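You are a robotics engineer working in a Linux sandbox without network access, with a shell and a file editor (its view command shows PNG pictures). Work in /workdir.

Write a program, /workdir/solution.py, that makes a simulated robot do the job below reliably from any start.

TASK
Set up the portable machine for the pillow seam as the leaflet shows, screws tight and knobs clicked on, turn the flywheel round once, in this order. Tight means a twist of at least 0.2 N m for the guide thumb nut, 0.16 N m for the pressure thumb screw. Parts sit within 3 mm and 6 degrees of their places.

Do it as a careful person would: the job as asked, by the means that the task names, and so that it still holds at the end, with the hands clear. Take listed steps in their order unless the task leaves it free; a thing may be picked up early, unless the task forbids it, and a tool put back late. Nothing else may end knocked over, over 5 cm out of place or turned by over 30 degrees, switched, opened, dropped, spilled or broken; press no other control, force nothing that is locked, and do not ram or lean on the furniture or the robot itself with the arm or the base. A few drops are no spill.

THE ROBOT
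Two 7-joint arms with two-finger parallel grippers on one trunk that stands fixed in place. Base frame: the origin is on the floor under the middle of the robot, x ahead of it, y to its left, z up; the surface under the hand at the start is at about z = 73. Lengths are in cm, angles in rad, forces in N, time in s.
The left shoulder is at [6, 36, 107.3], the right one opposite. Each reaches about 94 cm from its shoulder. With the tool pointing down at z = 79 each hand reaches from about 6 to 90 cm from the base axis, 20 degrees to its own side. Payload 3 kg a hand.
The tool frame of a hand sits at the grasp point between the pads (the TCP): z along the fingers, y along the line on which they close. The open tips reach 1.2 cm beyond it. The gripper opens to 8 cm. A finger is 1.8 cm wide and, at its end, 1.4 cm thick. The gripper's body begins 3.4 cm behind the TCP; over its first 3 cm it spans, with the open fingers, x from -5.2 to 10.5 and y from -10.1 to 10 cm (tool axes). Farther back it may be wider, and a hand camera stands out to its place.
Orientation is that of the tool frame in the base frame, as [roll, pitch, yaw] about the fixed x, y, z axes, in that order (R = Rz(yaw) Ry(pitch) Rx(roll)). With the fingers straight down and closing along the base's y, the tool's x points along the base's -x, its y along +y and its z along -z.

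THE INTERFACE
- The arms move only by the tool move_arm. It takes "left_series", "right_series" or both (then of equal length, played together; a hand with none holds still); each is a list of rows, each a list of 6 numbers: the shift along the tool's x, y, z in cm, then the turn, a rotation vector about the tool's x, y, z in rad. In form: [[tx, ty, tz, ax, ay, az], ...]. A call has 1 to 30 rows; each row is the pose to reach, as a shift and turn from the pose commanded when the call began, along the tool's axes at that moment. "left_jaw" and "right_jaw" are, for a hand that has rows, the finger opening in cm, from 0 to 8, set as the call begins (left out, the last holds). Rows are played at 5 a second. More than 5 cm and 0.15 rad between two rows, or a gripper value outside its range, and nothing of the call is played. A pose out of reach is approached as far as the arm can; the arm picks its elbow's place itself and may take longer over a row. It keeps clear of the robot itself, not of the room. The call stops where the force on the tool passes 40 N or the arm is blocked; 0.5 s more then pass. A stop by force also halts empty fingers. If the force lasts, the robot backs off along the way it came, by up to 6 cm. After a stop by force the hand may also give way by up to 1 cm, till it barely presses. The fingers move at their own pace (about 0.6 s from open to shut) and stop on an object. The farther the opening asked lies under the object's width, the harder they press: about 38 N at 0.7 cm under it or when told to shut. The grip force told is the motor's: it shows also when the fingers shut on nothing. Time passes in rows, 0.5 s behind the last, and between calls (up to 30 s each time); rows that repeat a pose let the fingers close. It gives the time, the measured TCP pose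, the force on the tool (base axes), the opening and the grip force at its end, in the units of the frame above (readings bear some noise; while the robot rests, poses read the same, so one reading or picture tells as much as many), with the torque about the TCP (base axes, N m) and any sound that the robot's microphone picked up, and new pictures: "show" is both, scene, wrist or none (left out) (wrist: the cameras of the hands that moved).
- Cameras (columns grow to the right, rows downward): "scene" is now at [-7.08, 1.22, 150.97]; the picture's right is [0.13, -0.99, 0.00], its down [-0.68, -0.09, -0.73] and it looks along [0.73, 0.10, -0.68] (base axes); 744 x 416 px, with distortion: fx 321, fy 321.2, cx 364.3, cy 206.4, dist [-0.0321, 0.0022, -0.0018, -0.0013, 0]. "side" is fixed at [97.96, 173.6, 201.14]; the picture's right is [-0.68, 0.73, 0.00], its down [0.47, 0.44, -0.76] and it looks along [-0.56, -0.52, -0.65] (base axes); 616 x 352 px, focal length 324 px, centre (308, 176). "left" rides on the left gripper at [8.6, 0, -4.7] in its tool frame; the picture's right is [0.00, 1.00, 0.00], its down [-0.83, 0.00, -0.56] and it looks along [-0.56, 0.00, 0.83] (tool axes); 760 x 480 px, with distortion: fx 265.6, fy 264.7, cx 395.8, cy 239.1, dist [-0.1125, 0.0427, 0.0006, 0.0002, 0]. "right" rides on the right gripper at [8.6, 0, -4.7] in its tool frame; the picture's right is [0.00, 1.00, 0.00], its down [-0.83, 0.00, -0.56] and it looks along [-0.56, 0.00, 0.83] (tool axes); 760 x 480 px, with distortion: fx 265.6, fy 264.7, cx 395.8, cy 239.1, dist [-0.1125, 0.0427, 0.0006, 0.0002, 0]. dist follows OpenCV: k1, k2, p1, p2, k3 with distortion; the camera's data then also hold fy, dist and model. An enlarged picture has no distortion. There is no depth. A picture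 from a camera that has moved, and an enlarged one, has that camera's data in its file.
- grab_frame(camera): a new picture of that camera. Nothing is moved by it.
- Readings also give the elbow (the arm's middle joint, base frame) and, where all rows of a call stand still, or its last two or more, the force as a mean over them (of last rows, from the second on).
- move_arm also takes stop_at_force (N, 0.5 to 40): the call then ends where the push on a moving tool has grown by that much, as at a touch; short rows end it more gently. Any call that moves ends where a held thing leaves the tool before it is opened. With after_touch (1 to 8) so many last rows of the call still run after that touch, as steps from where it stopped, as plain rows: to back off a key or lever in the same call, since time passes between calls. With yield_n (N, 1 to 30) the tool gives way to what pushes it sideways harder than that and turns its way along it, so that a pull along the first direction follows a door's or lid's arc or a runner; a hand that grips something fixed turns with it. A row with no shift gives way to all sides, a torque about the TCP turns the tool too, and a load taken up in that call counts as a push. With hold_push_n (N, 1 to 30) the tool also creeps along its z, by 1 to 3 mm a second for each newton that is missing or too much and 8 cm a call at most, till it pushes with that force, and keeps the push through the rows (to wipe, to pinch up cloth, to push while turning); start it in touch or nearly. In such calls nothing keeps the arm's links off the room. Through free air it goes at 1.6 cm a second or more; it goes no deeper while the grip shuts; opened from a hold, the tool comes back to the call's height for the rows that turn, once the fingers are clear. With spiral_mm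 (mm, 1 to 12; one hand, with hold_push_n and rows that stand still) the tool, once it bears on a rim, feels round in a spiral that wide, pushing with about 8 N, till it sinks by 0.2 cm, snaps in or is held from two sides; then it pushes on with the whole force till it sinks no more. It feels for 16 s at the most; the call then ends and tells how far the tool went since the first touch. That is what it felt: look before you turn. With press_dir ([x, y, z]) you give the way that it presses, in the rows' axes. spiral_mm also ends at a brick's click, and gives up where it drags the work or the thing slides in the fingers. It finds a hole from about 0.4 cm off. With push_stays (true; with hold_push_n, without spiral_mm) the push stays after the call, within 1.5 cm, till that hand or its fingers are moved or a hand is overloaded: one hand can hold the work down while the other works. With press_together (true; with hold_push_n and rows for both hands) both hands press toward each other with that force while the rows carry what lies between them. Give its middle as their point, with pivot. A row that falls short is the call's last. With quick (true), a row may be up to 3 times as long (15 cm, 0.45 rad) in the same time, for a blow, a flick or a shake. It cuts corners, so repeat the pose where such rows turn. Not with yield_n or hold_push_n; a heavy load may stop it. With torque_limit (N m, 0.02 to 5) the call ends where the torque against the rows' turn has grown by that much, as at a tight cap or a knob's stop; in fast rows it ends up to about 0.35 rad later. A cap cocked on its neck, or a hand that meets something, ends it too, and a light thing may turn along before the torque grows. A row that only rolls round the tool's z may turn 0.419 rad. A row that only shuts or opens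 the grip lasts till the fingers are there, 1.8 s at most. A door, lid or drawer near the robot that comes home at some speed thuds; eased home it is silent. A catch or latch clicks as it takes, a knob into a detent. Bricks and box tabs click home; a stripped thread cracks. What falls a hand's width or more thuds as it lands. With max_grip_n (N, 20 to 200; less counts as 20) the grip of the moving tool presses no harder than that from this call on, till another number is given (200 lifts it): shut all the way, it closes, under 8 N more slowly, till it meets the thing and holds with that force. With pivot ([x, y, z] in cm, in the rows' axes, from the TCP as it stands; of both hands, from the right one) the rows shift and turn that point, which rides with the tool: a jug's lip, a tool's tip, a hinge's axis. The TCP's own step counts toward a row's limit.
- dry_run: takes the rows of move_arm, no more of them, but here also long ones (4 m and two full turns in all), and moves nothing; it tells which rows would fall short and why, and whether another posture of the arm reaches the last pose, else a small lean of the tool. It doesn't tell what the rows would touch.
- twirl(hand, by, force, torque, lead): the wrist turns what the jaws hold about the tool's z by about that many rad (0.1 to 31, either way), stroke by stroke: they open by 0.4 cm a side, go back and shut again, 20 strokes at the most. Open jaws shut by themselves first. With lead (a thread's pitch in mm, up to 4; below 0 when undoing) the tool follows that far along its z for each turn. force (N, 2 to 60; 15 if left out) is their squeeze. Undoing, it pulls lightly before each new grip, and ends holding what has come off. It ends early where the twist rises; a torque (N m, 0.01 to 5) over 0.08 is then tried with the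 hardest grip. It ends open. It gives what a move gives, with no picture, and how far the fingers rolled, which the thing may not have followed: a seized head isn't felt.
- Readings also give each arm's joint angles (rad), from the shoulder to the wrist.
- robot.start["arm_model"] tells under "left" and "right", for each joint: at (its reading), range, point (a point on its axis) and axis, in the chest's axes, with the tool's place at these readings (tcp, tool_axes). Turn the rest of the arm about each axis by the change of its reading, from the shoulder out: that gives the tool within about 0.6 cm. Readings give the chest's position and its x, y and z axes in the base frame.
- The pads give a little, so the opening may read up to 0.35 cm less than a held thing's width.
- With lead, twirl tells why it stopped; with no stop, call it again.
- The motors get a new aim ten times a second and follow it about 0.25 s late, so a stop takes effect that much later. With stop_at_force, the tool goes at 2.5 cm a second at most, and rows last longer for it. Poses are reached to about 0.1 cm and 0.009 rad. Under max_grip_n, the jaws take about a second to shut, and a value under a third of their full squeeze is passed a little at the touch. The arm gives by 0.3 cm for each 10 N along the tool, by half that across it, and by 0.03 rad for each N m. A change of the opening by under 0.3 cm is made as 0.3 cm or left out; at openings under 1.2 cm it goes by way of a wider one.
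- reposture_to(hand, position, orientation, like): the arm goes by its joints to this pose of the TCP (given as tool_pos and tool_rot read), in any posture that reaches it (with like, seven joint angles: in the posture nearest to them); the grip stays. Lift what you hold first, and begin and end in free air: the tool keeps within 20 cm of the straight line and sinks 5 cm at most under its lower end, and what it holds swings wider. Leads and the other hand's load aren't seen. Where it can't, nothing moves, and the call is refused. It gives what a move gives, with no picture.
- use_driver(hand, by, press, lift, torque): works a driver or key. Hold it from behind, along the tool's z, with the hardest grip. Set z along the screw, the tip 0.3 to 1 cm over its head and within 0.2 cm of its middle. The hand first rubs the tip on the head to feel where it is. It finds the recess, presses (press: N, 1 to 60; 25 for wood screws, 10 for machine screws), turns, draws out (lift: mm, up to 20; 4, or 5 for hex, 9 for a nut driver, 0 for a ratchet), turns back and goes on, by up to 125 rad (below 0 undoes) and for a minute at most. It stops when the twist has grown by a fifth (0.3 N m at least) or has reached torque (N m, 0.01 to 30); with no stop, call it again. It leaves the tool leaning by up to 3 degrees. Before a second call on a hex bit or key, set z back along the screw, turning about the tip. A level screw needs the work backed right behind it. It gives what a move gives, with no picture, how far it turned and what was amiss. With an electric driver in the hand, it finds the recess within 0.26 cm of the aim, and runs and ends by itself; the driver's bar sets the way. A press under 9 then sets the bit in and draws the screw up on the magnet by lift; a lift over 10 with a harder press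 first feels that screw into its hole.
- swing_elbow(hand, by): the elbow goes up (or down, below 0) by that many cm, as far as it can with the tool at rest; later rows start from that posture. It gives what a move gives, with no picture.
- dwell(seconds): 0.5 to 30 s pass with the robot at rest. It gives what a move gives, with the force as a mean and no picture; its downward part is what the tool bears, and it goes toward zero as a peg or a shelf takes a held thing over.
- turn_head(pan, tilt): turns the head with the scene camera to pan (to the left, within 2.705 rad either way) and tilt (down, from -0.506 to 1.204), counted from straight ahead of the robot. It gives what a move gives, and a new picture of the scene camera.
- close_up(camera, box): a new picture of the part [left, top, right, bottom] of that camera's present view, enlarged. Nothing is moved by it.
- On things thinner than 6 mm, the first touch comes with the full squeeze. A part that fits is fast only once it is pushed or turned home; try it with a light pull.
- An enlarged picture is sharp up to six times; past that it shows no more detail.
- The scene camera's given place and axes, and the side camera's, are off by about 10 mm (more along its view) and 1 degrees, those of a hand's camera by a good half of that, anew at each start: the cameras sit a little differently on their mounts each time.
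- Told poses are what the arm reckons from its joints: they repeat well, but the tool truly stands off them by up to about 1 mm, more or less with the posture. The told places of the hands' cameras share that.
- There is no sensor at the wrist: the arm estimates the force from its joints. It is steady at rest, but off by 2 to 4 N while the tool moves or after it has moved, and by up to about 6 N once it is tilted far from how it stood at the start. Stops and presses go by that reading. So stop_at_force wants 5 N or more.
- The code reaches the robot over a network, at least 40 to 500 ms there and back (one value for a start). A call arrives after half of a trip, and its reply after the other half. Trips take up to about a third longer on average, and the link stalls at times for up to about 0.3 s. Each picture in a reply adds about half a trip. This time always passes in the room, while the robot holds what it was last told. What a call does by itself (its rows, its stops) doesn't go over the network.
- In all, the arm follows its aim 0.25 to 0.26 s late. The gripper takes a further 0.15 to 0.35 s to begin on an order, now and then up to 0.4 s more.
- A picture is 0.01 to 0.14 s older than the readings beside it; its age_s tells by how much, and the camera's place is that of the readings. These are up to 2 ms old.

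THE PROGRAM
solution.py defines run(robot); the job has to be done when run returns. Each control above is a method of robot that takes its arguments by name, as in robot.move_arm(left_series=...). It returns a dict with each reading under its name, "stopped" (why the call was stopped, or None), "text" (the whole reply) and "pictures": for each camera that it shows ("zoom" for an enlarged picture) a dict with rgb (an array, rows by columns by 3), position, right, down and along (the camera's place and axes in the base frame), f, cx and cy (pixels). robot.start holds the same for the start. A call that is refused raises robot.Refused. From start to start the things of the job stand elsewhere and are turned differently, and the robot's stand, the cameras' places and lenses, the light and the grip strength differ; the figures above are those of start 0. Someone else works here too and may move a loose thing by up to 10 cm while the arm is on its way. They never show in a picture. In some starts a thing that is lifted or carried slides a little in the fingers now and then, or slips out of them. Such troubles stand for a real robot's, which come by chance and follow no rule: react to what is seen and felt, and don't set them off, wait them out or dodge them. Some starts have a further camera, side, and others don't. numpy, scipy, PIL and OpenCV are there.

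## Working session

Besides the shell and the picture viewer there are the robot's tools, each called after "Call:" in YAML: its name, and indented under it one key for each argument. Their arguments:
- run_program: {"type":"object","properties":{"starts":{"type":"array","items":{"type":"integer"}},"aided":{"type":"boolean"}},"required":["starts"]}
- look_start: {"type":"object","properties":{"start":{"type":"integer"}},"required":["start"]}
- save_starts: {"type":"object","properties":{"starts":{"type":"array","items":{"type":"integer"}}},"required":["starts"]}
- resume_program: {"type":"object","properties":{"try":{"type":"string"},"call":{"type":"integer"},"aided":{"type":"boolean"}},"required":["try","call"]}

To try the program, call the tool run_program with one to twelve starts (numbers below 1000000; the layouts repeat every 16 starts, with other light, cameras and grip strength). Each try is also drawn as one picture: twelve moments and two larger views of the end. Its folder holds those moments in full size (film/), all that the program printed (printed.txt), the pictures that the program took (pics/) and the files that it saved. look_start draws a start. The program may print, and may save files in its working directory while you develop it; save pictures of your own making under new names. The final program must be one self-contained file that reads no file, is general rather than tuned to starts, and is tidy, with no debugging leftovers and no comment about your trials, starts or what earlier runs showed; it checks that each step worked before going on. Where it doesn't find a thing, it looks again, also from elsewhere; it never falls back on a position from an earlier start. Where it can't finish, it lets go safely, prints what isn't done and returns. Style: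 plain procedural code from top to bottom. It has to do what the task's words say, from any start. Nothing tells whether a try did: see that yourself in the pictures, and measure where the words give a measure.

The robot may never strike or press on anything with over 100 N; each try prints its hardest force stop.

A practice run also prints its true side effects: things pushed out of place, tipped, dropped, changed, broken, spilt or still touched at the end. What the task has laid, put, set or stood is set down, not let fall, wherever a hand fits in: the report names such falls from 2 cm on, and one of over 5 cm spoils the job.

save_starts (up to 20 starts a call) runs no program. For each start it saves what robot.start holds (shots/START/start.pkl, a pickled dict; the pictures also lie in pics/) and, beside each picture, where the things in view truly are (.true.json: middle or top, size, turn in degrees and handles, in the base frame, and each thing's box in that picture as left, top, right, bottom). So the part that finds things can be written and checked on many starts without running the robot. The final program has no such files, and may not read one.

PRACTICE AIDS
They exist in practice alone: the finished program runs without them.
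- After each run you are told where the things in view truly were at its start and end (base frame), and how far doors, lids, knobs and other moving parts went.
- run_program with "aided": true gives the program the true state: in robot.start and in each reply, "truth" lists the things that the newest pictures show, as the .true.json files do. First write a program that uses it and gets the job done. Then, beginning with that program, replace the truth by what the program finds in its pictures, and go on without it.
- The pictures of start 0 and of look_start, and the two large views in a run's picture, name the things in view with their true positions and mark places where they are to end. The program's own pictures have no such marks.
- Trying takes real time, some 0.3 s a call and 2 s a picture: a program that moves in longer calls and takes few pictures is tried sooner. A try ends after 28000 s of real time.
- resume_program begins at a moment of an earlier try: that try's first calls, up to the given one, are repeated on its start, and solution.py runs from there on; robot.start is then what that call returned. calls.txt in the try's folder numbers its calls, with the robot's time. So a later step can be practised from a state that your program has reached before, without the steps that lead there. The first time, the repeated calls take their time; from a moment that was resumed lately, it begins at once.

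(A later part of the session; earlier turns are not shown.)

```bash
cd /workdir && wc -l src/*.py && cat src/10_head.py src/20_shapes.py src/22_models.py src/24_steps.py
```

```text
   83 src/10_head.py
  115 src/20_shapes.py
   83 src/22_models.py
   41 src/24_steps.py
   88 src/30_camera.py
   65 src/32_fit.py
  221 src/34_find.py
  124 src/40_arm.py
  230 src/42_plan.py
  139 src/50_move.py
   82 src/52_survey.py
  351 src/60_work.py
   51 src/90_run.py
 1673 total
"""Sets up the portable sewing machine for the pillow seam, as the leaflet shows.

Lengths are in cm and angles in degrees unless a name says otherwise. A pose is a 4 x 4 matrix.
"""
from functools import cache
from itertools import combinations, compress, product
from types import SimpleNamespace

import cv2
import numpy as np
from scipy.optimize import least_squares
from scipy.spatial import cKDTree
from scipy.spatial.transform import Rotation

HANDS = ("left", "right")
UP = np.array([0.0, 0.0, 1.0])

# What the program knows at present; run() fills it in.
now = SimpleNamespace()


class Setback(Exception):
    """A step did not go as planned. A second argument, "machine", says that the machine has to be found anew."""


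# ---------------------------------------------------------------- poses

def frame(position=(0, 0, 0), yaw=0, pitch=0, roll=0):
    pose = np.eye(4)
    pose[:3, :3] = Rotation.from_euler("xyz", [roll, pitch, yaw], degrees=True).as_matrix()
    pose[:3, 3] = position
    return pose


def pointing_down(position, yaw=0, tilt=0):
    """A tool pose. The camera looks toward yaw, and tilt swings the fingertips that way."""
    return frame(position, yaw, 180 - tilt)


def from_twist(twist):
    pose = np.eye(4)
    pose[:3, :3] = Rotation.from_rotvec(twist[3:]).as_matrix()
    pose[:3, 3] = twist[:3]
    return pose


def to_twist(pose):
    return np.r_[pose[:3, 3], Rotation.from_matrix(pose[:3, :3]).as_rotvec()]


def inverse(pose):
    return np.linalg.inv(pose)


def carry(pose, points):
    return (pose[:3, :3] @ np.reshape(points, (-1, 3)).T + pose[:3, 3:]).T.reshape(np.shape(points))


def shifted(pose, offset):
    pose = pose.copy()
    pose[..., :3, 3] += offset
    return pose


def yaw_of(pose):
    return np.degrees(np.arctan2(pose[1, 0], pose[0, 0]))


def length(vectors):
    return np.sqrt(np.einsum("...i,...i", vectors, vectors))


def unit(vectors):
    return vectors / (length(vectors)[..., None] + 1e-12)


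def between(first, last, step, turn_rad):
    """Evenly spaced poses after first, up to last."""
    twist = to_twist(inverse(first) @ last)
    count = int(np.ceil(max(length(twist[:3]) / step, length(twist[3:]) / turn_rad, 1)))
    return [first @ from_twist(twist * (i + 1) / count) for i in range(count)]


# ---------------------------------------------------------------- shapes

def block(x, y, z, colour=None, bevel=0.0):
    """A box over the given spans, its edges rounded by bevel. Without a colour it is a hollow."""
    low, high = np.transpose([x, y, z])
    return SimpleNamespace(pose=frame((low + high) / 2), half=(high - low) / 2, round=False,
                           colour=colour, bevel=bevel)


def drum(radius, z, colour=None, at=(0, 0), bevel=0.0):
    """An upright cylinder, its top chamfered by bevel. Without a colour it is a hollow."""
    return SimpleNamespace(pose=frame((*at, (z[0] + z[1]) / 2)), half=np.array([radius, radius, (z[1] - z[0]) / 2]),
                           round=True, colour=colour, bevel=bevel)


def placed(shapes, pose):
    return [SimpleNamespace(**{**vars(shape), "pose": pose @ shape.pose}) for shape in shapes]


def spread(span, spacing, least=1, most=999):
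    """Evenly spaced fractions between -1 and 1 for a line of this span."""
    count = int(np.clip(np.ceil(span / spacing), least, most))
    return (np.arange(count) + 0.5) * 2 / count - 1


def edges_of(shapes, spacing=0.15):
    """Rows of point, direction and radius. With a radius, the edge is the outline of a rod round that point."""
    rows = []
    for shape in shapes:
        half, bevel, local = shape.half, shape.bevel, []
        if shape.round:
            for radius, z in dict.fromkeys([(half[0], -half[2]), (half[0] - bevel, half[2])]):
                local += [(radius * np.cos(a), radius * np.sin(a), z, -np.sin(a), np.cos(a), 0, 0)
                          for a in np.pi * spread(6 * radius, spacing, 16, 60)]
            if shape.colour and half[2] > 0.15:
                local += [(0, 0, t * (half[2] - bevel / 2) - bevel / 2, 0, 0, 1, side * half[0])
                          for t in spread(2 * half[2], spacing, 8, 30) for side in (-1, 1)]
        else:
            for axis, a, b in product(range(3 if shape.colour else 2), (-1, 1), (-1, 1)):
                local += [(*np.roll([t, a, b], axis) * (half - bevel), *np.eye(3)[axis], radius)
                          for t in spread(2 * half[axis], spacing / 2, 1, 40) for radius in dict.fromkeys([bevel, -bevel])]
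        local = np.array(local, float)
        rows.append(np.c_[carry(shape.pose, local[:, :3]), local[:, 3:6] @ shape.pose[:3, :3].T, local[:, 6]])
    return np.vstack(rows)


def skin_of(shape, spacing):
    """Points all over a shape's surface."""
    axes = [np.linspace(-1, 1, int(np.ceil(2 * half / spacing)) + 1) for half in shape.half]
    points = np.stack(np.meshgrid(*axes), -1).reshape(-1, 3)
    points = points[abs(points).max(1) > 0.999]
    if shape.round:
        points[:, :2] = unit(points[:, :2]) * abs(points[:, :2]).max(1, keepdims=True)
    return carry(shape.pose, points * shape.half)


def distance_to(shape, points):
    """Distance of points from a shape; below zero inside it."""
    local = carry(inverse(shape.pose), points)
    beyond = abs(local) - shape.half
    if shape.round:
        beyond = np.stack([length(local[..., :2]) - shape.half[0], beyond[..., 2]], -1)
    return length(np.maximum(beyond, 0)) + np.minimum(beyond.max(-1), 0)


def ray_span(shape, points, eye, grown):
    """How far from each point its ray to the eye enters and leaves the shape."""
    back = inverse(shape.pose)
    start, half = carry(back, points), np.maximum(shape.half + grown, 1e-3)
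    way = unit(carry(back, eye) - start) + 1e-9
    centre, width = -start / way, half / abs(way)
    enter, leave = (centre - width).max(1), np.minimum((centre + width).min(1), length(eye - points))
    if shape.round:
        a, b = np.sum(way[:, :2] ** 2, 1), np.sum(way[:, :2] * start[:, :2], 1)
        root = np.sqrt(np.maximum(b * b - a * (np.sum(start[:, :2] ** 2, 1) - half[0] ** 2), 0))
        enter, leave = np.maximum(enter, (-b - root) / a), np.minimum(leave, (-b + root) / a)
    return enter, leave


def in_sight(view, points, shapes):
    """Which points show in the view, hidden neither by the shapes nor by the hand."""
    pixels, eye = project(view, points), camera_of(view)[:3, 3]
    seen = np.all((pixels > 4) & (pixels < np.array(view.image.shape[1::-1]) - 5), 1)
    if not seen.any():
        return seen
    points, start, clear = points[seen], np.zeros(seen.sum()), np.ones(seen.sum(), bool)
    shapes = shapes + placed(hand_shapes(view.opening)[:7] + view.load, view.tool)
    aside = length(np.cross([shape.pose[:3, 3] - eye for shape in shapes], unit(points.mean(0) - eye)))
    near = aside - length([shape.half for shape in shapes]) < length(points - points.mean(0)).max()
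    for shape in sorted(compress(shapes, near), key=lambda shape: bool(shape.colour)):
        if shape.colour:
            enter, leave = ray_span(shape, points, eye, -0.02 - 0.3 * shape.bevel * (not shape.round))
            clear &= leave <= np.maximum(enter, start)
        else:
            enter, leave = ray_span(shape, points, eye, 0.02)
            start = np.where((enter < start + 0.01) & (leave > np.maximum(enter, start)), leave, start)
    seen[seen] = clear
    return seen


@cache
def hand_shapes(opening):
    """The gripper in the tool frame: six pieces of the fingers, the body, and what stands out from it."""
    gap = opening / 2
    finger = [block((-0.9, 0.9), (gap, gap + 1.45), (-0.6, 1.2), "black"),
              block((-1.0, 1.0), (gap + 0.1, gap + 2.1), (-1.6, -0.6), "white"),
              block((-1.05, 1.05), (gap + 0.6, gap + 2.7), (-3.4, -1.6), "white")]
    return finger + placed(finger, frame(yaw=180)) + [
        block((-2.1, 2.1), (-10.4, 10.4), (-11, -3.4), "white"),
        block((-5.25, 3.2), (-2.2, 2.2), (-11, -4.6), "black"),
        block((3.2, 10.6), (-1.6, 1.6), (-9.5, -5.0), "black"),
        block((-2.5, 2.5), (-9, 9), (-14.5, -11), "white"),
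        drum(4.5, (-17, -11), "white")]


def knob_shapes(colour):
    return [drum(1.6, (0.08, 1.6), colour, bevel=0.22), drum(1.4, (0, 0.08), colour), drum(1.09, (1.6, 1.6)), drum(0.93, (1.6, 1.6))]


def tray_shapes(x, y):
    rims = [block((-x, x), (y - 0.5, y), (0, 1.3), "beige"), block((x - 0.5, x), (-y, y), (0, 1.3), "beige")]
    return [block((0.5 - x, x - 0.5), (0.5 - y, y - 0.5), (0, TRAY_FLOOR), "beige"), *rims, *placed(rims, frame(yaw=180))]


# The machine's frame has x toward the flywheel and y away from its front; every origin is the middle of the foot.
WELL, STUD, WHEEL = (-9.35, -3.26), (-3.28, -4.84), (19.25, 1.9, 16.8)
PRESSURE, TENSION, WIDTH, STUB, WINDER = [(x, 1.9) for x in (-9.85, -4.1, 1.89, 8.3, 14.58)]
TRAYS, TRAY_FLOOR, LEAFLET_LEAN, PIN_LEAN = ("wide tray", "narrow tray"), 0.7, 30, 99
SHAPES = {
    "machine": [
        drum(1.74, (4.0, 4.55), None, WELL),
        block((-11.95, -6.75), (-5.15, -1.37), (4.55, 5.3)),
        block((-17.8, 17.8), (-6.95, 6.95), (0, 1.47), "teal"),
        block((-13.33, 17.78), (-6.94, 6.94), (1.47, 5.3), "slate"),
        block((-12.05, 17.3), (-1.2, 4.98), (15.4, 20.5), "white", 0.35),
        block((-12.05, -6.65), (-1.2, 4.98), (11.4, 16.0), "white", 0.35),
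        block((10.85, 17.3), (-1.2, 4.98), (4.0, 16.0), "white", 0.35),
        *placed([drum(3.15, (-1.2, 1.15), "teal", bevel=0.46)], frame(WHEEL, pitch=90)),
        *placed([drum(1.9, (1.2, 2.05), "teal", bevel=0.24)], frame((14.55, 0, 12.6), roll=90)),
        block((-10.06, -8.65), (0.43, 3.53), (6.9, 7.0), "steel"),
        drum(0.25, (7.0, 11.3), "steel", (-9.38, 2.85)),
        drum(0.25, (5.3, 5.77), "steel", (-7.44, -0.05), 0.1),
        drum(0.25, (5.3, 5.77), "steel", (-11.24, -6.24), 0.1),
        drum(0.25, (5.3, 6.1), "steel", (-5.27, -4.84), 0.1),
        drum(0.29, (5.3, 7.9), "steel", STUD, 0.1),
        drum(0.34, (1.47, 3.15), "steel", (-15.6, -4.0), 0.1),
        drum(0.34, (1.47, 3.15), "steel", (-15.6, 4.0), 0.1),
        drum(0.29, (20.5, 21.85), "steel", PRESSURE, 0.04),
        drum(0.33, (20.5, 21.4), "steel", TENSION, 0.12),
        drum(0.33, (20.5, 21.4), "steel", WIDTH, 0.12),
        drum(0.33, (20.5, 21.4), "steel", STUB, 0.12),
        drum(0.25, (20.83, 22.45), "steel", WINDER, 0.1),
        drum(0.8, (20.5, 20.83), "steel", WINDER),
        drum(0.43, (20.5, 21.8), "slate", (16.24, 2.9), 0.03)],
    "mat": [block((-21.0, 21.0), (-26.0, 26.0), (0, 0), "mat")],
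    "basket": [block((-10.7, 10.7), (-9.8, 9.8), (0, 5.9), "brown")],
    "leaflet": placed([block((0, 0.2), (-24, 24), (0, 38.0), "white")], frame(pitch=LEAFLET_LEAN)),
    "wide tray": tray_shapes(15.3, 9.85),
    "narrow tray": tray_shapes(15.3, 8.25),
    "case": [drum(1.7, (0, 1.35), "black"), drum(1.1, (0.2, 1.1)), drum(1.25, (1.1, 1.35))],
    "bobbin": [drum(1.02, (1.05, 1.15), "white"), drum(0.96, (0.08, 1.05), "orange"), drum(1.02, (0, 0.08), "white"),
               drum(0.31, (0, 1.15))],
    "plate": [block((-2.8, 2.8), (-5.3, 5.3), (0, 0.5), "steel"), block((-1.7, 1.7), (-3.4, 0.0), (0, 0.5)),
              drum(0.32, (0, 0.5), None, (1.9, 1.5)), drum(0.32, (0, 0.5), None, (-1.9, -4.7))],
    "cover": [block((-1.95, 1.95), (-1.95, 1.95), (0.5, 0.68), "sky"), block((-1.6, 1.6), (-1.6, 1.6), (0, 0.5), "sky"),
              block((-1.07, 1.07), (-0.28, 0.28), (0.68, 1.58), "sky")],
    "guide": [block((-1.28, 3.17), (-3.57, -0.85), (0, 1.0), "olive"),
              block((-1.28, -0.37), (-0.85, 3.57), (0, 1.0), "olive"),
              block((-3.17, -1.28), (1.65, 3.57), (0.55, 1.22), "olive"),
              drum(0.33, (0, 1.0), None, (-0.42, -2.2)), drum(0.37, (0, 1.0), None, (1.58, -2.2))],
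    "nut": [drum(1.28, (0.3, 1.4), "steel", bevel=0.04), drum(0.75, (0, 0.3), "steel"), drum(0.33, (0, 1.4))],
    "extension": [block((-2.13, 2.13), (-6.97, 6.97), (0, 3.78), "slate")],
    "width knob": knob_shapes("red"),
    "tension knob": knob_shapes("teal"),
    "screw": [drum(1.31, (0.22, 1.7), "steel", bevel=0.22), drum(0.75, (0, 0.22), "steel")],
    "spare bobbin": [drum(1.02, (1.08, 1.15), "blue"), drum(0.42, (0.07, 1.08), "blue"), drum(1.02, (0, 0.07), "blue"),
                     drum(0.31, (0, 1.15))],
    "pin": [drum(1.18, (0, 1.2), "white", bevel=0.05), drum(0.3, (1.2, 6.9), "white", bevel=0.2), drum(0.42, (0, 0.9))],
    "felt": [drum(1.59, (0, 0.38), "green"), drum(0.37, (0, 0.38))],
    "spool": [drum(1.3, (4.14, 4.38), "cream"), drum(1.22, (0.25, 4.14), "orange"), drum(1.3, (0, 0.25), "cream"),
              drum(0.36, (0, 4.38))],
    "cap": [drum(1.46, (0, 1.3), "yellow", bevel=0.15)],
}

# Log ratios of red and blue to green and log brightness, against the table's wood; then how much each may vary.
COLOURS = {
    "mat": (-0.47, 0.10, -0.62, 0.14, 0.07, 0.45), "beige": (-0.05, 0.06, -0.12, 0.03, 0.04, 0.45),
    "green": (-0.55, -0.14, -0.55, 0.2, 0.12, 0.55), "cream": (-0.10, 0.13, 0.3, 0.04, 0.05, 0.4),
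    "orange": (0.55, -0.38, -0.7, 0.3, 0.25, 0.7), "blue": (-0.45, 0.58, -0.25, 0.25, 0.19, 0.7),
    "teal": (-0.42, 0.28, -0.5, 0.17, 0.09, 0.7), "red": (0.68, 0.16, -0.57, 0.35, 0.14, 0.7),
    "yellow": (0.05, -0.7, -0.15, 0.13, 0.38, 0.6), "black": (-0.12, 0.24, -1.05, 0.08, 0.1, 0.65),
    "slate": (-0.155, 0.29, -0.35, 0.06, 0.07, 0.7), "white": (-0.12, 0.21, 0.25, 0.06, 0.09, 0.65),
    "steel": (-0.12, 0.22, 0.0, 0.07, 0.11, 0.85), "sky": (-0.23, 0.30, 0.22, 0.08, 0.08, 0.45),
    "olive": (-0.103, 0.09, -0.35, 0.03, 0.07, 0.8), "brown": (0.09, -0.14, -0.55, 0.07, 0.1, 0.5),
    "fabric": (0.25, 0.15, -0.3, 0.3, 0.2, 0.7),
}


def step(seat, width, tips, tilts=(0,), at=(0, 0), rise=1.2, away=(0, 0, 0), sinks=0.0, push=0, runs=0.0, facing=90, other=None):
    """How a part is held and fitted.

    seat: its foot on the machine. width: across the grip. tips: heights of the fingertips over its foot, the best
    first. tilts: leans of the hand that fit in at the seat. at: the spot between the fingers. rise: the height over
    the seat at which it clears what it goes on. away: whence it is brought there. sinks: how far it slides home by
    itself once the fingers have met the machine. push: the force that sends it home. runs: how far it then runs down
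    its thread. facing: the hand's yaw on it. other: width, at, facing and tip of a further grip.
    """
    return SimpleNamespace(**locals())


FRONT = (0, -5, 1)
STEPS = {
    "case": step((*WELL, 3.95), 3.4, (0.8,), (34,), rise=1.7, away=FRONT, sinks=0.55),
    "bobbin": step((*WELL, 4.1), 2.04, (0.6,), (34,), rise=1.55, away=FRONT, sinks=0.6),
    "plate": step((-9.34, -1.55, 5.3), 5.6, (-0.1, 0.08), (34, 31), (0, -1.9), 0.78, (-1.2, -6, 0), 0.1),
    "cover": step((*WELL, 5.3), 2.14, (0.98,), (34,), rise=0.85, away=FRONT),
    "guide": step((-4.85, -2.64, 5.3), 4.45, (0.15,), (22, 30), (0.92, -2.2), 2.95, FRONT, 0.55, other=(2.72, (1.0, -2.2), 0, 0.15)),
    "nut": step((*STUD, 6.8), 2.56, (0.3,), (28,), rise=1.45, away=FRONT, runs=0.5),
    "extension": step((-15.6, 0, 1.5), 4.26, (3.1,), (20, 28), (0, -2.0), 4.2, (-2, -4, 0), 1.2),
    "width knob": step((*WIDTH, 20.5), 3.16, (0.25,), (0, 15), push=28),
    "tension knob": step((*TENSION, 20.5), 3.16, (0.25,), (0, 15), push=28),
    "screw": step((*PRESSURE, 21.45), 2.56, (0.35,), rise=0.8, runs=0.9),
    "spare bobbin": step((*WINDER, 20.83), 2.04, (0.1,), (0, 15), rise=2.0),
    "pin": step((*STUB, 20.5), 2.36, (0.15,), (50, 65, 80, -80), other=(0.6, (0, 0), 90, 1.9)),
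    "felt": step((*STUB, 21.7), 3.18, (-0.4, 0.08), (30, -35), rise=6.1),
    "spool": step((*STUB, 22.08), 2.6, (2.9,), (0, 15), rise=5.7),
    "cap": step((*STUB, 26.46), 2.92, (0.2,), (0, 15), rise=1.3),
}
SEARCH_ORDER = ("extension", "spool", "cap", "width knob", "tension knob", "felt", "spare bobbin", "case", "cover", "plate",
                "guide", "bobbin", "pin", "nut", "screw")    # the plainest to see first
HANDLE = step(None, 6.18, (17.1,), (0, 12, -12), (4.5, 1.9), facing=0)    # the machine is carried by its arm
TIGHT = {"nut": 0.2, "screw": 0.16}    # N m
HARDEST = 200   # no limit to the grip
GIVE = (0.015, 0.015, 0.028)    # how far the arm gives for each newton
SLACK = 0.7     # the fingers open at least this much wider than a part
STROKE = 95     # the flywheel is turned by this much with one grip
TRAVEL = 34     # the hands cross the table at this height
```

```bash
cd /workdir && cat src/30_camera.py src/32_fit.py src/34_find.py
```

```text
# ---------------------------------------------------------------- cameras

def make_view(picture, hand, opening):
    """A picture without distortion, with the told pose of its camera."""
    lens = np.array([[picture["f"], 0, picture["cx"]],
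                     [0, picture.get("fy", picture["f"]), picture["cy"]], [0, 0, 1]])
    image = picture["rgb"]
    if "dist" in picture:
        image = cv2.undistort(image, lens, np.array(picture["dist"]))
    told = frame(picture["position"])
    told[:3, :3] = Rotation.from_matrix(np.c_[picture["right"], picture["down"], picture["along"]]).as_matrix()
    return SimpleNamespace(image=image, lens=lens, told=told, hand=hand, opening=opening, load=[])


def camera_of(view):
    return view.told @ now.mount_error[view.hand]


def project(view, points):
    seen = carry(view.lens @ inverse(camera_of(view))[:3], points)
    return seen[..., :2] / np.maximum(seen[..., 2:], 1e-3)


def sample(image, pixels):
    """Image values at an array of pixel places; zero outside the image."""
    flat = np.clip(pixels, -9, 9999).reshape(-1, 2).astype(np.float32)
    table = np.resize(flat, (len(flat) // 1000 + 1, 1000, 2))
    values = cv2.remap(image, table, None, cv2.INTER_LINEAR).reshape((-1,) + image.shape[2:])
    return values[:len(flat)].reshape(pixels.shape[:-1] + image.shape[2:])


def matched_rays(stations):
    """Pairs of rays to the same spot. A station is a list of views from one place."""
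    sift, features, pairs = cv2.SIFT_create(1200, contrastThreshold=0.02), [], []
    for views in stations:
        rays, looks = [], []
        for view in views:
            spots, look = sift.detectAndCompute(cv2.cvtColor(view.image, cv2.COLOR_RGB2GRAY), None)
            if spots:
                pixels = np.array([(spot.pt[0] - 0.25, spot.pt[1] - 0.25, 1) for spot in spots])
                rays.append(unit(pixels @ np.linalg.inv(view.lens).T))
                looks.append(look)
        features.append((views[0].told, np.vstack(rays), np.vstack(looks)))
    for (told_a, rays_a, looks_a), (told_b, rays_b, looks_b) in combinations(features, 2):
        found = [best for best, second in cv2.BFMatcher().knnMatch(looks_a, looks_b, k=2)
                 if best.distance < 0.75 * second.distance]
        a, b = rays_a[[m.queryIdx for m in found]], rays_b[[m.trainIdx for m in found]]
        moving = length(a - b) > 0.01
        pairs.append((told_a, told_b, a[moving], b[moving]))
    return pairs


def meet_rays(pairs, mount_error):
    """By what angle each pair of rays misses each other, and where they come closest."""
    misses, spots = [], []
    for told_a, told_b, a, b in pairs:
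        first, second = told_a @ mount_error, told_b @ mount_error
        a, b, base = a @ first[:3, :3].T, b @ second[:3, :3].T, second[:3, 3] - first[:3, 3]
        across = np.cross(a, b)
        far_a, far_b = (np.sum(np.cross(base, ray) * across, 1) / length(across) ** 2 for ray in (b, a))
        sound = (np.minimum(far_a, far_b) > 8) & (np.maximum(far_a, far_b) < 90) & (length(across) > 0.15)
        misses.append(np.where(sound, unit(across) @ base / np.hypot(far_a, far_b), 1))
        spots.append(first[:3, 3] + a * far_a[:, None])
    return np.concatenate(misses), np.vstack(spots)


def calibrate(hand, stations):
    """Finds how the camera sits on its mount, and returns the spots that it saw in the room."""
    pairs, twist = matched_rays(stations), np.zeros(6)
    for tolerance in (0.01, 0.003, 0.001, 0.0005):
        twist = least_squares(lambda t: meet_rays(pairs, from_twist(t))[0], twist, loss="arctan",
                              f_scale=2 * tolerance, x_scale=[1, 1, 1, 0.03, 0.03, 0.03], max_nfev=40).x
    misses, spots = meet_rays(pairs, from_twist(twist))
    now.mount_error[hand] = from_twist(twist)
    return spots[abs(misses) < 0.0015]


def centre_tool(hand, views):
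    """Shifts the tool frame sideways to the plane in which the two open fingers mirror each other."""
    def shades(points):
        return np.median([tones(view, carry(view.tool, points))[:, 2] for view in views], 0)

    finger = np.array(list(product([0.5], views[0].opening / 2 + np.arange(-0.8, 2.2, 0.04), np.arange(-0.6, 1.8, 0.08))))
    shift = max(np.arange(-0.2, 0.2, 0.01),
                key=lambda y: np.corrcoef(shades(finger + (0, y, 0)), shades(finger * (1, -1, 1) + (0, y, 0)))[0, 1])
    log("centre", hand, "%.2f" % shift)  # DEBUG
    now.tool_error[hand] = frame((0, shift, 0))
    note_readings(now.readings)
# ---------------------------------------------------------------- fitting shapes to pictures

def outline(view, edges, pose):
    """Points of the edges as this view sees them, with their directions."""
    points, along, radius = carry(pose, edges[:, :3]), edges[:, 3:6] @ pose[:3, :3].T, edges[:, 6:]
    aside = np.cross(along, camera_of(view)[:3, 3] - points)
    near = np.minimum(abs(radius) / (length(aside)[:, None] + 1e-9), 1)
    aside = unit(aside)
    return points + radius * np.sqrt(1 - near ** 2) * aside + abs(radius) * near * np.cross(aside, along), along


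def edge_offsets(view, points, along, reach):
    """For each point: the way across its edge, how far that way the picture's edge lies, and how clear it is."""
    across = unit(np.cross(along, points - camera_of(view)[:3, 3]))
    pixel = np.median(length(points - camera_of(view)[:3, 3])) / view.lens[0, 0]
    reach = max(reach, 2.5 * pixel)
    steps = np.arange(-np.ceil(reach / pixel) - 3, np.ceil(reach / pixel) + 3.1, 0.5) * pixel
    strip = (points[:, None, None] + across[:, None, None] * steps[:, None, None]
             + along[:, None, None] * pixel * np.arange(-3, 3.1, 1.5)[:, None])
    profile = sample(view.image, project(view, strip)).astype(np.float32).mean(2)
    slope = length(cv2.GaussianBlur(profile[:, 4:] - profile[:, :-4], (7, 1), 1.3))
    before, peak, after, steps = slope[:, :-2], slope[:, 1:-1], slope[:, 2:], steps[3:-3]
    clearness = peak ** 2 / (peak ** 2 + 9 ** 2) * ((peak >= before) & (peak > after))
    best = np.arange(len(points)), np.argmax(clearness * peak ** 0.25 * np.exp(-(steps / reach) ** 2), 1)
    finer = (before[best] - after[best]) / np.minimum(before[best] - 2 * peak[best] + after[best], -1e-6)
    return across, steps[best[1]] + np.clip(finer, -1, 1) * pixel / 4, clearness[best], pixel


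def fit(shapes, pose, views, doubt, axes=None, reaches=(0.4, 0.2, 0.1, 0.06), others=(), within=None):
    """Moves the shapes till their edges lie on those in the views.

    doubt says how far pose may be off (three shifts, three turns) in the frame axes. within keeps to the edges
    that near to its origin. Returns the pose and the share of the edges in sight that were found.
    """
    edges, axes = edges_of(shapes), pose if axes is None else axes
    if within:
        edges = edges[length(carry(pose, edges[:, :3]) - axes[:3, 3]) < within]
    stiffness, twist, share = 1 / np.r_[doubt[:3], np.radians(doubt[3:])] ** 2, np.zeros(6), 0
    for reach in reaches:
        seen = None
        for _ in range(3):
            trial = axes @ from_twist(twist) @ inverse(axes) @ pose
            outlines = [outline(view, edges, trial) for view in views]
            seen = seen or [in_sight(view, points, placed(shapes, trial) + list(others))
                            for view, (points, _) in zip(views, outlines)]
            rows = []
            for view, (points, along), keep in zip(views, outlines, seen):
                if keep.any():
                    across, offset, clearness, pixel = edge_offsets(view, points[keep], along[keep], reach)
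                    across, lever = across @ axes[:3, :3], carry(inverse(axes), points[keep]) - twist[:3]
                    broadside = length(np.cross(along[keep], unit(points[keep] - camera_of(view)[:3, 3])))
                    rows.append(np.c_[across, np.cross(lever, across), offset, clearness, broadside, np.full(keep.sum(), pixel)])
            if not rows:
                return pose, 0
            rows = np.vstack(rows)
            effect, (offset, clearness, broadside, pixel), change = rows[:, :6], rows[:, 6:].T, np.zeros(6)
            for slack in reach * np.array([1, 0.5, 0.3, 0.25]):
                weight = clearness * broadside ** 2 / (slack ** 2 + (offset - effect @ change) ** 2) / 8
                change = np.linalg.solve(effect.T @ (effect * weight[:, None]) + np.diag(stiffness),
                                         effect.T @ (weight * offset) - stiffness * twist)
            twist += change
            share = np.sum(clearness * (abs(offset) < np.maximum(reach / 2, 1.5 * pixel))) / max(len(rows), 30)
    return axes @ from_twist(twist) @ inverse(axes) @ pose, share


# ---------------------------------------------------------------- finding things

BENCH = (25, 115), (-70, 95)     # the spans of x and y that are searched
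FLAT = (0.6, 0.6, 0.2, 0.01, 0.01, 10)     # the doubt about a part whose lean is known


def solids(name):
    return [shape for shape in SHAPES[name] if shape.colour]


def is_round(name):
    return all(shape.round for shape in SHAPES[name])


@cache
def skin(name, spacing=0.4):
    return np.vstack([skin_of(shape, spacing) for shape in solids(name)])


def middle(name):
    return (skin(name).min(0) + skin(name).max(0)) / 2


def known_shapes(*but):
    return [shape for name, pose in now.poses.items() if name not in but + ("mat",)
            for shape in placed(SHAPES[name], pose)]


def tones(view, points):
    red, green, blue = np.log(sample(view.image, project(view, points)).T.astype(np.float32) + 12)
    tone = np.stack([red - green, blue - green, (red + green + blue) / 3], -1) - now.wood[view.hand]
    glare = np.minimum(green, blue + 0.1) > np.log(255)
    return np.where(glare[:, None], COLOURS["white"][:3], tone)


def likeness(tone, colours):
    return np.max([np.exp(-length((tone - COLOURS[c][:3]) / COLOURS[c][3:]) ** 3 / 2) for c in colours], 0)


def balance_colours(hand, views):
    """Takes the warmest of the common colours on the table for its wood."""
    table = np.array(list(product(range(45, 100), range(-50, 65), [now.table])))
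    tone = np.vstack([tones(view, table[in_sight(view, table, [])]) for view in views])
    warmth = tone[:, 0] - tone[:, 1]
    now.wood[hand] = now.wood[hand] + np.median(tone[warmth > np.percentile(warmth, 90) - 0.15], 0)


def colour_map(colours, height, views, places, hiders):
    """How well the views agree that each place, at this height, has one of the colours."""
    points = np.c_[places.reshape(-1, 2), np.broadcast_to(now.table + height, places.shape[:2]).ravel()]
    votes, voters = np.zeros(len(points)), np.full(len(points), 0.2)
    for view in views:
        seen = in_sight(view, points, hiders)
        weight = unit(camera_of(view)[:3, 3] - points[seen])[:, 2] ** 2
        votes[seen] += weight * likeness(tones(view, points[seen]), colours)
        voters[seen] += weight
    return (votes / voters).reshape(places.shape[:2]).astype(np.float32)


def likely_poses(footprint, turns, votes, places, count):
    """The best places and turns for a footprint (points in the plane) on a colour map, each with its score."""
    pitch = places[1, 0, 0] - places[0, 0, 0]
    size = int((length(footprint).max() + 1.5) / pitch)
    found = []
    for yaw in turns:
        cells = np.round(carry(frame(yaw=yaw), np.pad(footprint, ((0, 0), (0, 1)))) / pitch).astype(int) + size
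        inner = np.zeros((2 * size + 1, 2 * size + 1), np.float32)
        inner[cells[:, 0], cells[:, 1]] = 1
        inner = cv2.morphologyEx(inner, cv2.MORPH_CLOSE, np.ones((3, 3)))
        border = cv2.dilate(inner, np.ones((7, 7))) - inner
        score = cv2.filter2D(votes, -1, inner / inner.sum() - 0.8 * border / border.sum(), borderType=cv2.BORDER_CONSTANT)
        peaks = np.argwhere((score == cv2.dilate(score, np.ones((7, 7)))) & (score > 0.1))
        found += [(score[i, j], yaw, places[i, j]) for i, j in peaks]
    best = []
    for score, yaw, place in sorted(found, key=lambda entry: -entry[0]):
        if len(best) < count and all(length(place - p) > 1.5 or 25 < abs(yaw - y) < 335 for _, y, p in best):
            best.append((score, yaw, place))
    return [(score, frame((*place, now.table), yaw)) for score, yaw, place in best]


def grid(x, y, pitch):
    return np.stack(np.meshgrid(np.arange(*x, pitch), np.arange(*y, pitch), indexing="ij"), -1)


def find_large(name, views):
    """Finds the mat, a tray, the basket or the machine by the colour of its top, then by its edges."""
    colours, top, height, turns = {
        "mat": (["mat"], 0, 0, range(-20, 21, 2)),
        "machine": (["slate"], 3, 4, range(0, 360, 3)),
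        "wide tray": (["beige", "slate", "steel", "olive", "sky", "black"], 0, 1, range(-30, 31, 2)),
        "narrow tray": (["beige"], 0, 1, range(-30, 31, 2)),
        "basket": (["brown", "fabric"], 0, 5.5, range(-45, 45, 3))}[name]
    places, others = grid(*BENCH, 0.5), known_shapes(name)
    votes = colour_map(colours, height, views, places, others) * (on_bench(places) if "mat" in now.poses else 1)
    fits = [fit(SHAPES[name], pose, views, (2, 2, 0.05, 0.01, 0.01, 4), None, (1.5, 0.8, 0.4), others)
            for _, pose in likely_poses(skin_of(SHAPES[name][top], 0.3)[:, :2], turns, votes, places, 4)]
    return max(fits, key=lambda entry: entry[1], default=(None, 0))


def find_leaflet(spots):
    """The leaning plane that holds the most spots which belong to nothing known."""
    spots = spots[(spots[:, 2] > now.table + 3) & (np.min([distance_to(s, spots) for s in known_shapes()], 0) > 2)]
    planes = []
    for yaw in range(-60, 61):
        stand = frame(now.table * UP, yaw)
        local = carry(inverse(stand), spots)
        foot = local[:, 0] - local[:, 2] * np.tan(np.radians(LEAFLET_LEAN))
        counts, borders = np.histogram(foot, np.arange(0, 150, 0.7))
        on = abs(foot - borders[counts.argmax()] - 0.35) < 0.7
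        planes.append((on.sum(), stand @ frame((foot[on].mean(), np.percentile(local[on, 1], [7, 93]).mean(), 0))))
    return max(planes, key=lambda entry: entry[0])[1]


def floor_under(places):
    """The height of the table, of a tray's floor or of the machine's bed at each place."""
    floor = np.full(places.shape[:-1], now.table)
    for name, number in (*product(TRAYS, [0]), ("machine", 2), ("machine", 3)):
        if name in now.poses:
            shape = placed(SHAPES[name], now.poses[name])[number]
            inside = distance_to(shape, np.insert(places[..., :2], 2, shape.pose[2, 3], -1)) < 0
            floor = np.where(inside, shape.pose[2, 3] + shape.half[2], floor)
    return floor


def fit_part(name, pose, views, doubt=(0.6, 0.6, 0.3, 8, 8, 10), reaches=(0.5, 0.3, 0.15, 0.08), axes=None):
    """Fits a part to the views. Returns its pose and how well edges and colours agree, from 0 to 1."""
    others = known_shapes(name)
    axes = frame(carry(pose, middle(name))) if axes is None else axes
    pose, share = fit(SHAPES[name], pose, views, doubt, axes, reaches, others)
    points, colours = carry(pose, skin(name)), {shape.colour for shape in solids(name)}
    inward = 0.9 * points + 0.1 * points.mean(0)
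    seen = [(view, in_sight(view, points, others + placed(SHAPES[name], pose))) for view in views]
    likes = [likeness(tones(view, inward[keep]), colours) for view, keep in seen if keep.any()]
    return pose, share * min(1, 0.2 + 2 * np.concatenate(likes + [[0]]).mean())


def agreement(name, pose, views):
    """The share of a thing's edges that the views show where the pose puts them."""
    return fit(SHAPES[name], pose, views, (0.03, 0.03, 0.03, 0.1, 0.1, 0.1), None, (0.15, 0.08), known_shapes(name))[1]


def levelled(name, pose):
    """The nearest pose in which a part can rest on a level floor, and by what angle it differs."""
    up, side = pose[2, :3], np.radians(PIN_LEAN if name == "pin" else 90)
    stable = [UP, -UP, np.sin(side) * unit(up * (1, 1, 0)) + np.cos(side) * UP] if is_round(name) else [*np.eye(3), *-np.eye(3)]
    nearest = max(stable, key=up.dot)
    angle = np.arccos(min(up @ nearest, 1))
    turn = from_twist(np.r_[middle(name), angle * unit(np.cross(nearest, up))])
    return pose @ turn @ frame(-middle(name)), np.degrees(angle)


def fit_resting(name, pose, views):
    """Fits a part that lies about. It is taken to lie level unless it clearly leans."""
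    free = fit_part(name, pose, views)
    level, angle = levelled(name, free[0])
    if angle > 20:
        return free
    level = fit_part(name, level, views, FLAT)
    return level if level[1] > free[1] - 0.08 or angle < 4.5 else free


def guesses(name, views, places, leans):
    """Poses in which the part may lie, the likeliest first, going by colour."""
    found, maps = [], {}
    for lean in leans:
        lying = frame(pitch=lean) @ frame(-middle(name))
        body = carry(lying, skin(name, 0.2))
        height = 4.2 if np.ptp(body[:, 2]) > 3.5 and name != "pin" else 1.6
        if height not in maps:
            hiders = [shape for shape in known_shapes(name) if np.median(shape.half) > 2 and shape.half[2] > 1]
            heights = height + np.maximum(floor_under(places) - now.table - TRAY_FLOOR, 0)
            maps[height] = colour_map({s.colour for s in solids(name)}, heights, views, places, hiders) * on_bench(places)
        turns = [0] if is_round(name) and lean % 180 == 0 else range(0, 360, 8)
        for score, pose in likely_poses(body[:, :2], turns, maps[height], places, 6 if len(turns) == 1 else 12):
            rise = floor_under(pose[:3, 3]) - now.table - body[:, 2].min()
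            for prop in (0.8, 0) if name in ("plate", "felt") else (0,):
                found.append((score, shifted(pose @ lying, (rise + prop) * UP)))
    return [pose for _, pose in sorted(found, key=lambda entry: -entry[0]) if not is_taken(name, pose)]


def on_bench(places):
    """Which places lie on the table top round the mat."""
    local = (places - now.poses["mat"][:2, 3]) @ now.poses["mat"][:2, :2]
    return np.all((local > (-24.3, -78)) & (local < (35, 55)), -1)


def is_taken(name, pose):
    """Whether another thing is known to be at this place."""
    points = carry(pose, 0.8 * skin(name) + 0.2 * middle(name))
    return any(np.mean(distance_to(shape, points) < 0) > 0.05 for shape in obstacles(name, "leaflet", *TRAYS)
               if np.median(shape.half) > 0.5)


def is_pierced(name, pose, views):
    """Whether the middle of a round part's top differs from the ring round it. That tells the nut from the screw."""
    ring = np.array([(np.cos(a), np.sin(a), 0) for a in np.arange(0, 6.2, 0.5)])
    inner, outer = (carry(pose, radius * ring + 2 * middle(name)) for radius in (0.12, 0.65))
    contrasts = [length(np.median(tones(view, inner), 0) - np.median(tones(view, outer), 0))
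                 for view in views if in_sight(view, outer, known_shapes(name)).all()]
    return np.mean(contrasts or [0]) > 0.15


def find_part(name, rough_views, views, places, leans):
    """Searches the places for a part. Returns its pose and how sure that is."""
    best = None, 0
    for guess in guesses(name, rough_views, places, leans):
        near = [view for view in views if in_sight(view, carry(guess, [middle(name)]), [])[0]]
        fits = [fit_resting(name, guess, near)]
        if max(0.3, best[1] - 0.2) < fits[0][1] < 0.7:
            top = frame(carry(fits[0][0], 2 * middle(name)))
            fits += [fit_resting(name, top @ frame(pitch=pitch, roll=roll) @ inverse(top) @ fits[0][0], near)
                     for pitch, roll in ((0, 0), (22, 0), (-22, 0), (0, 22), (0, -22))]
        pose, sure = max(fits, key=lambda entry: entry[1])
        if name in ("nut", "screw") and pose[2, 2] > 0.5 and is_pierced(name, pose, near) != (name == "nut"):
            sure /= 3
        if sure > best[1] and not is_taken(name, pose):
            best = pose, sure
        if best[1] > 0.8:
            break
    return best
```

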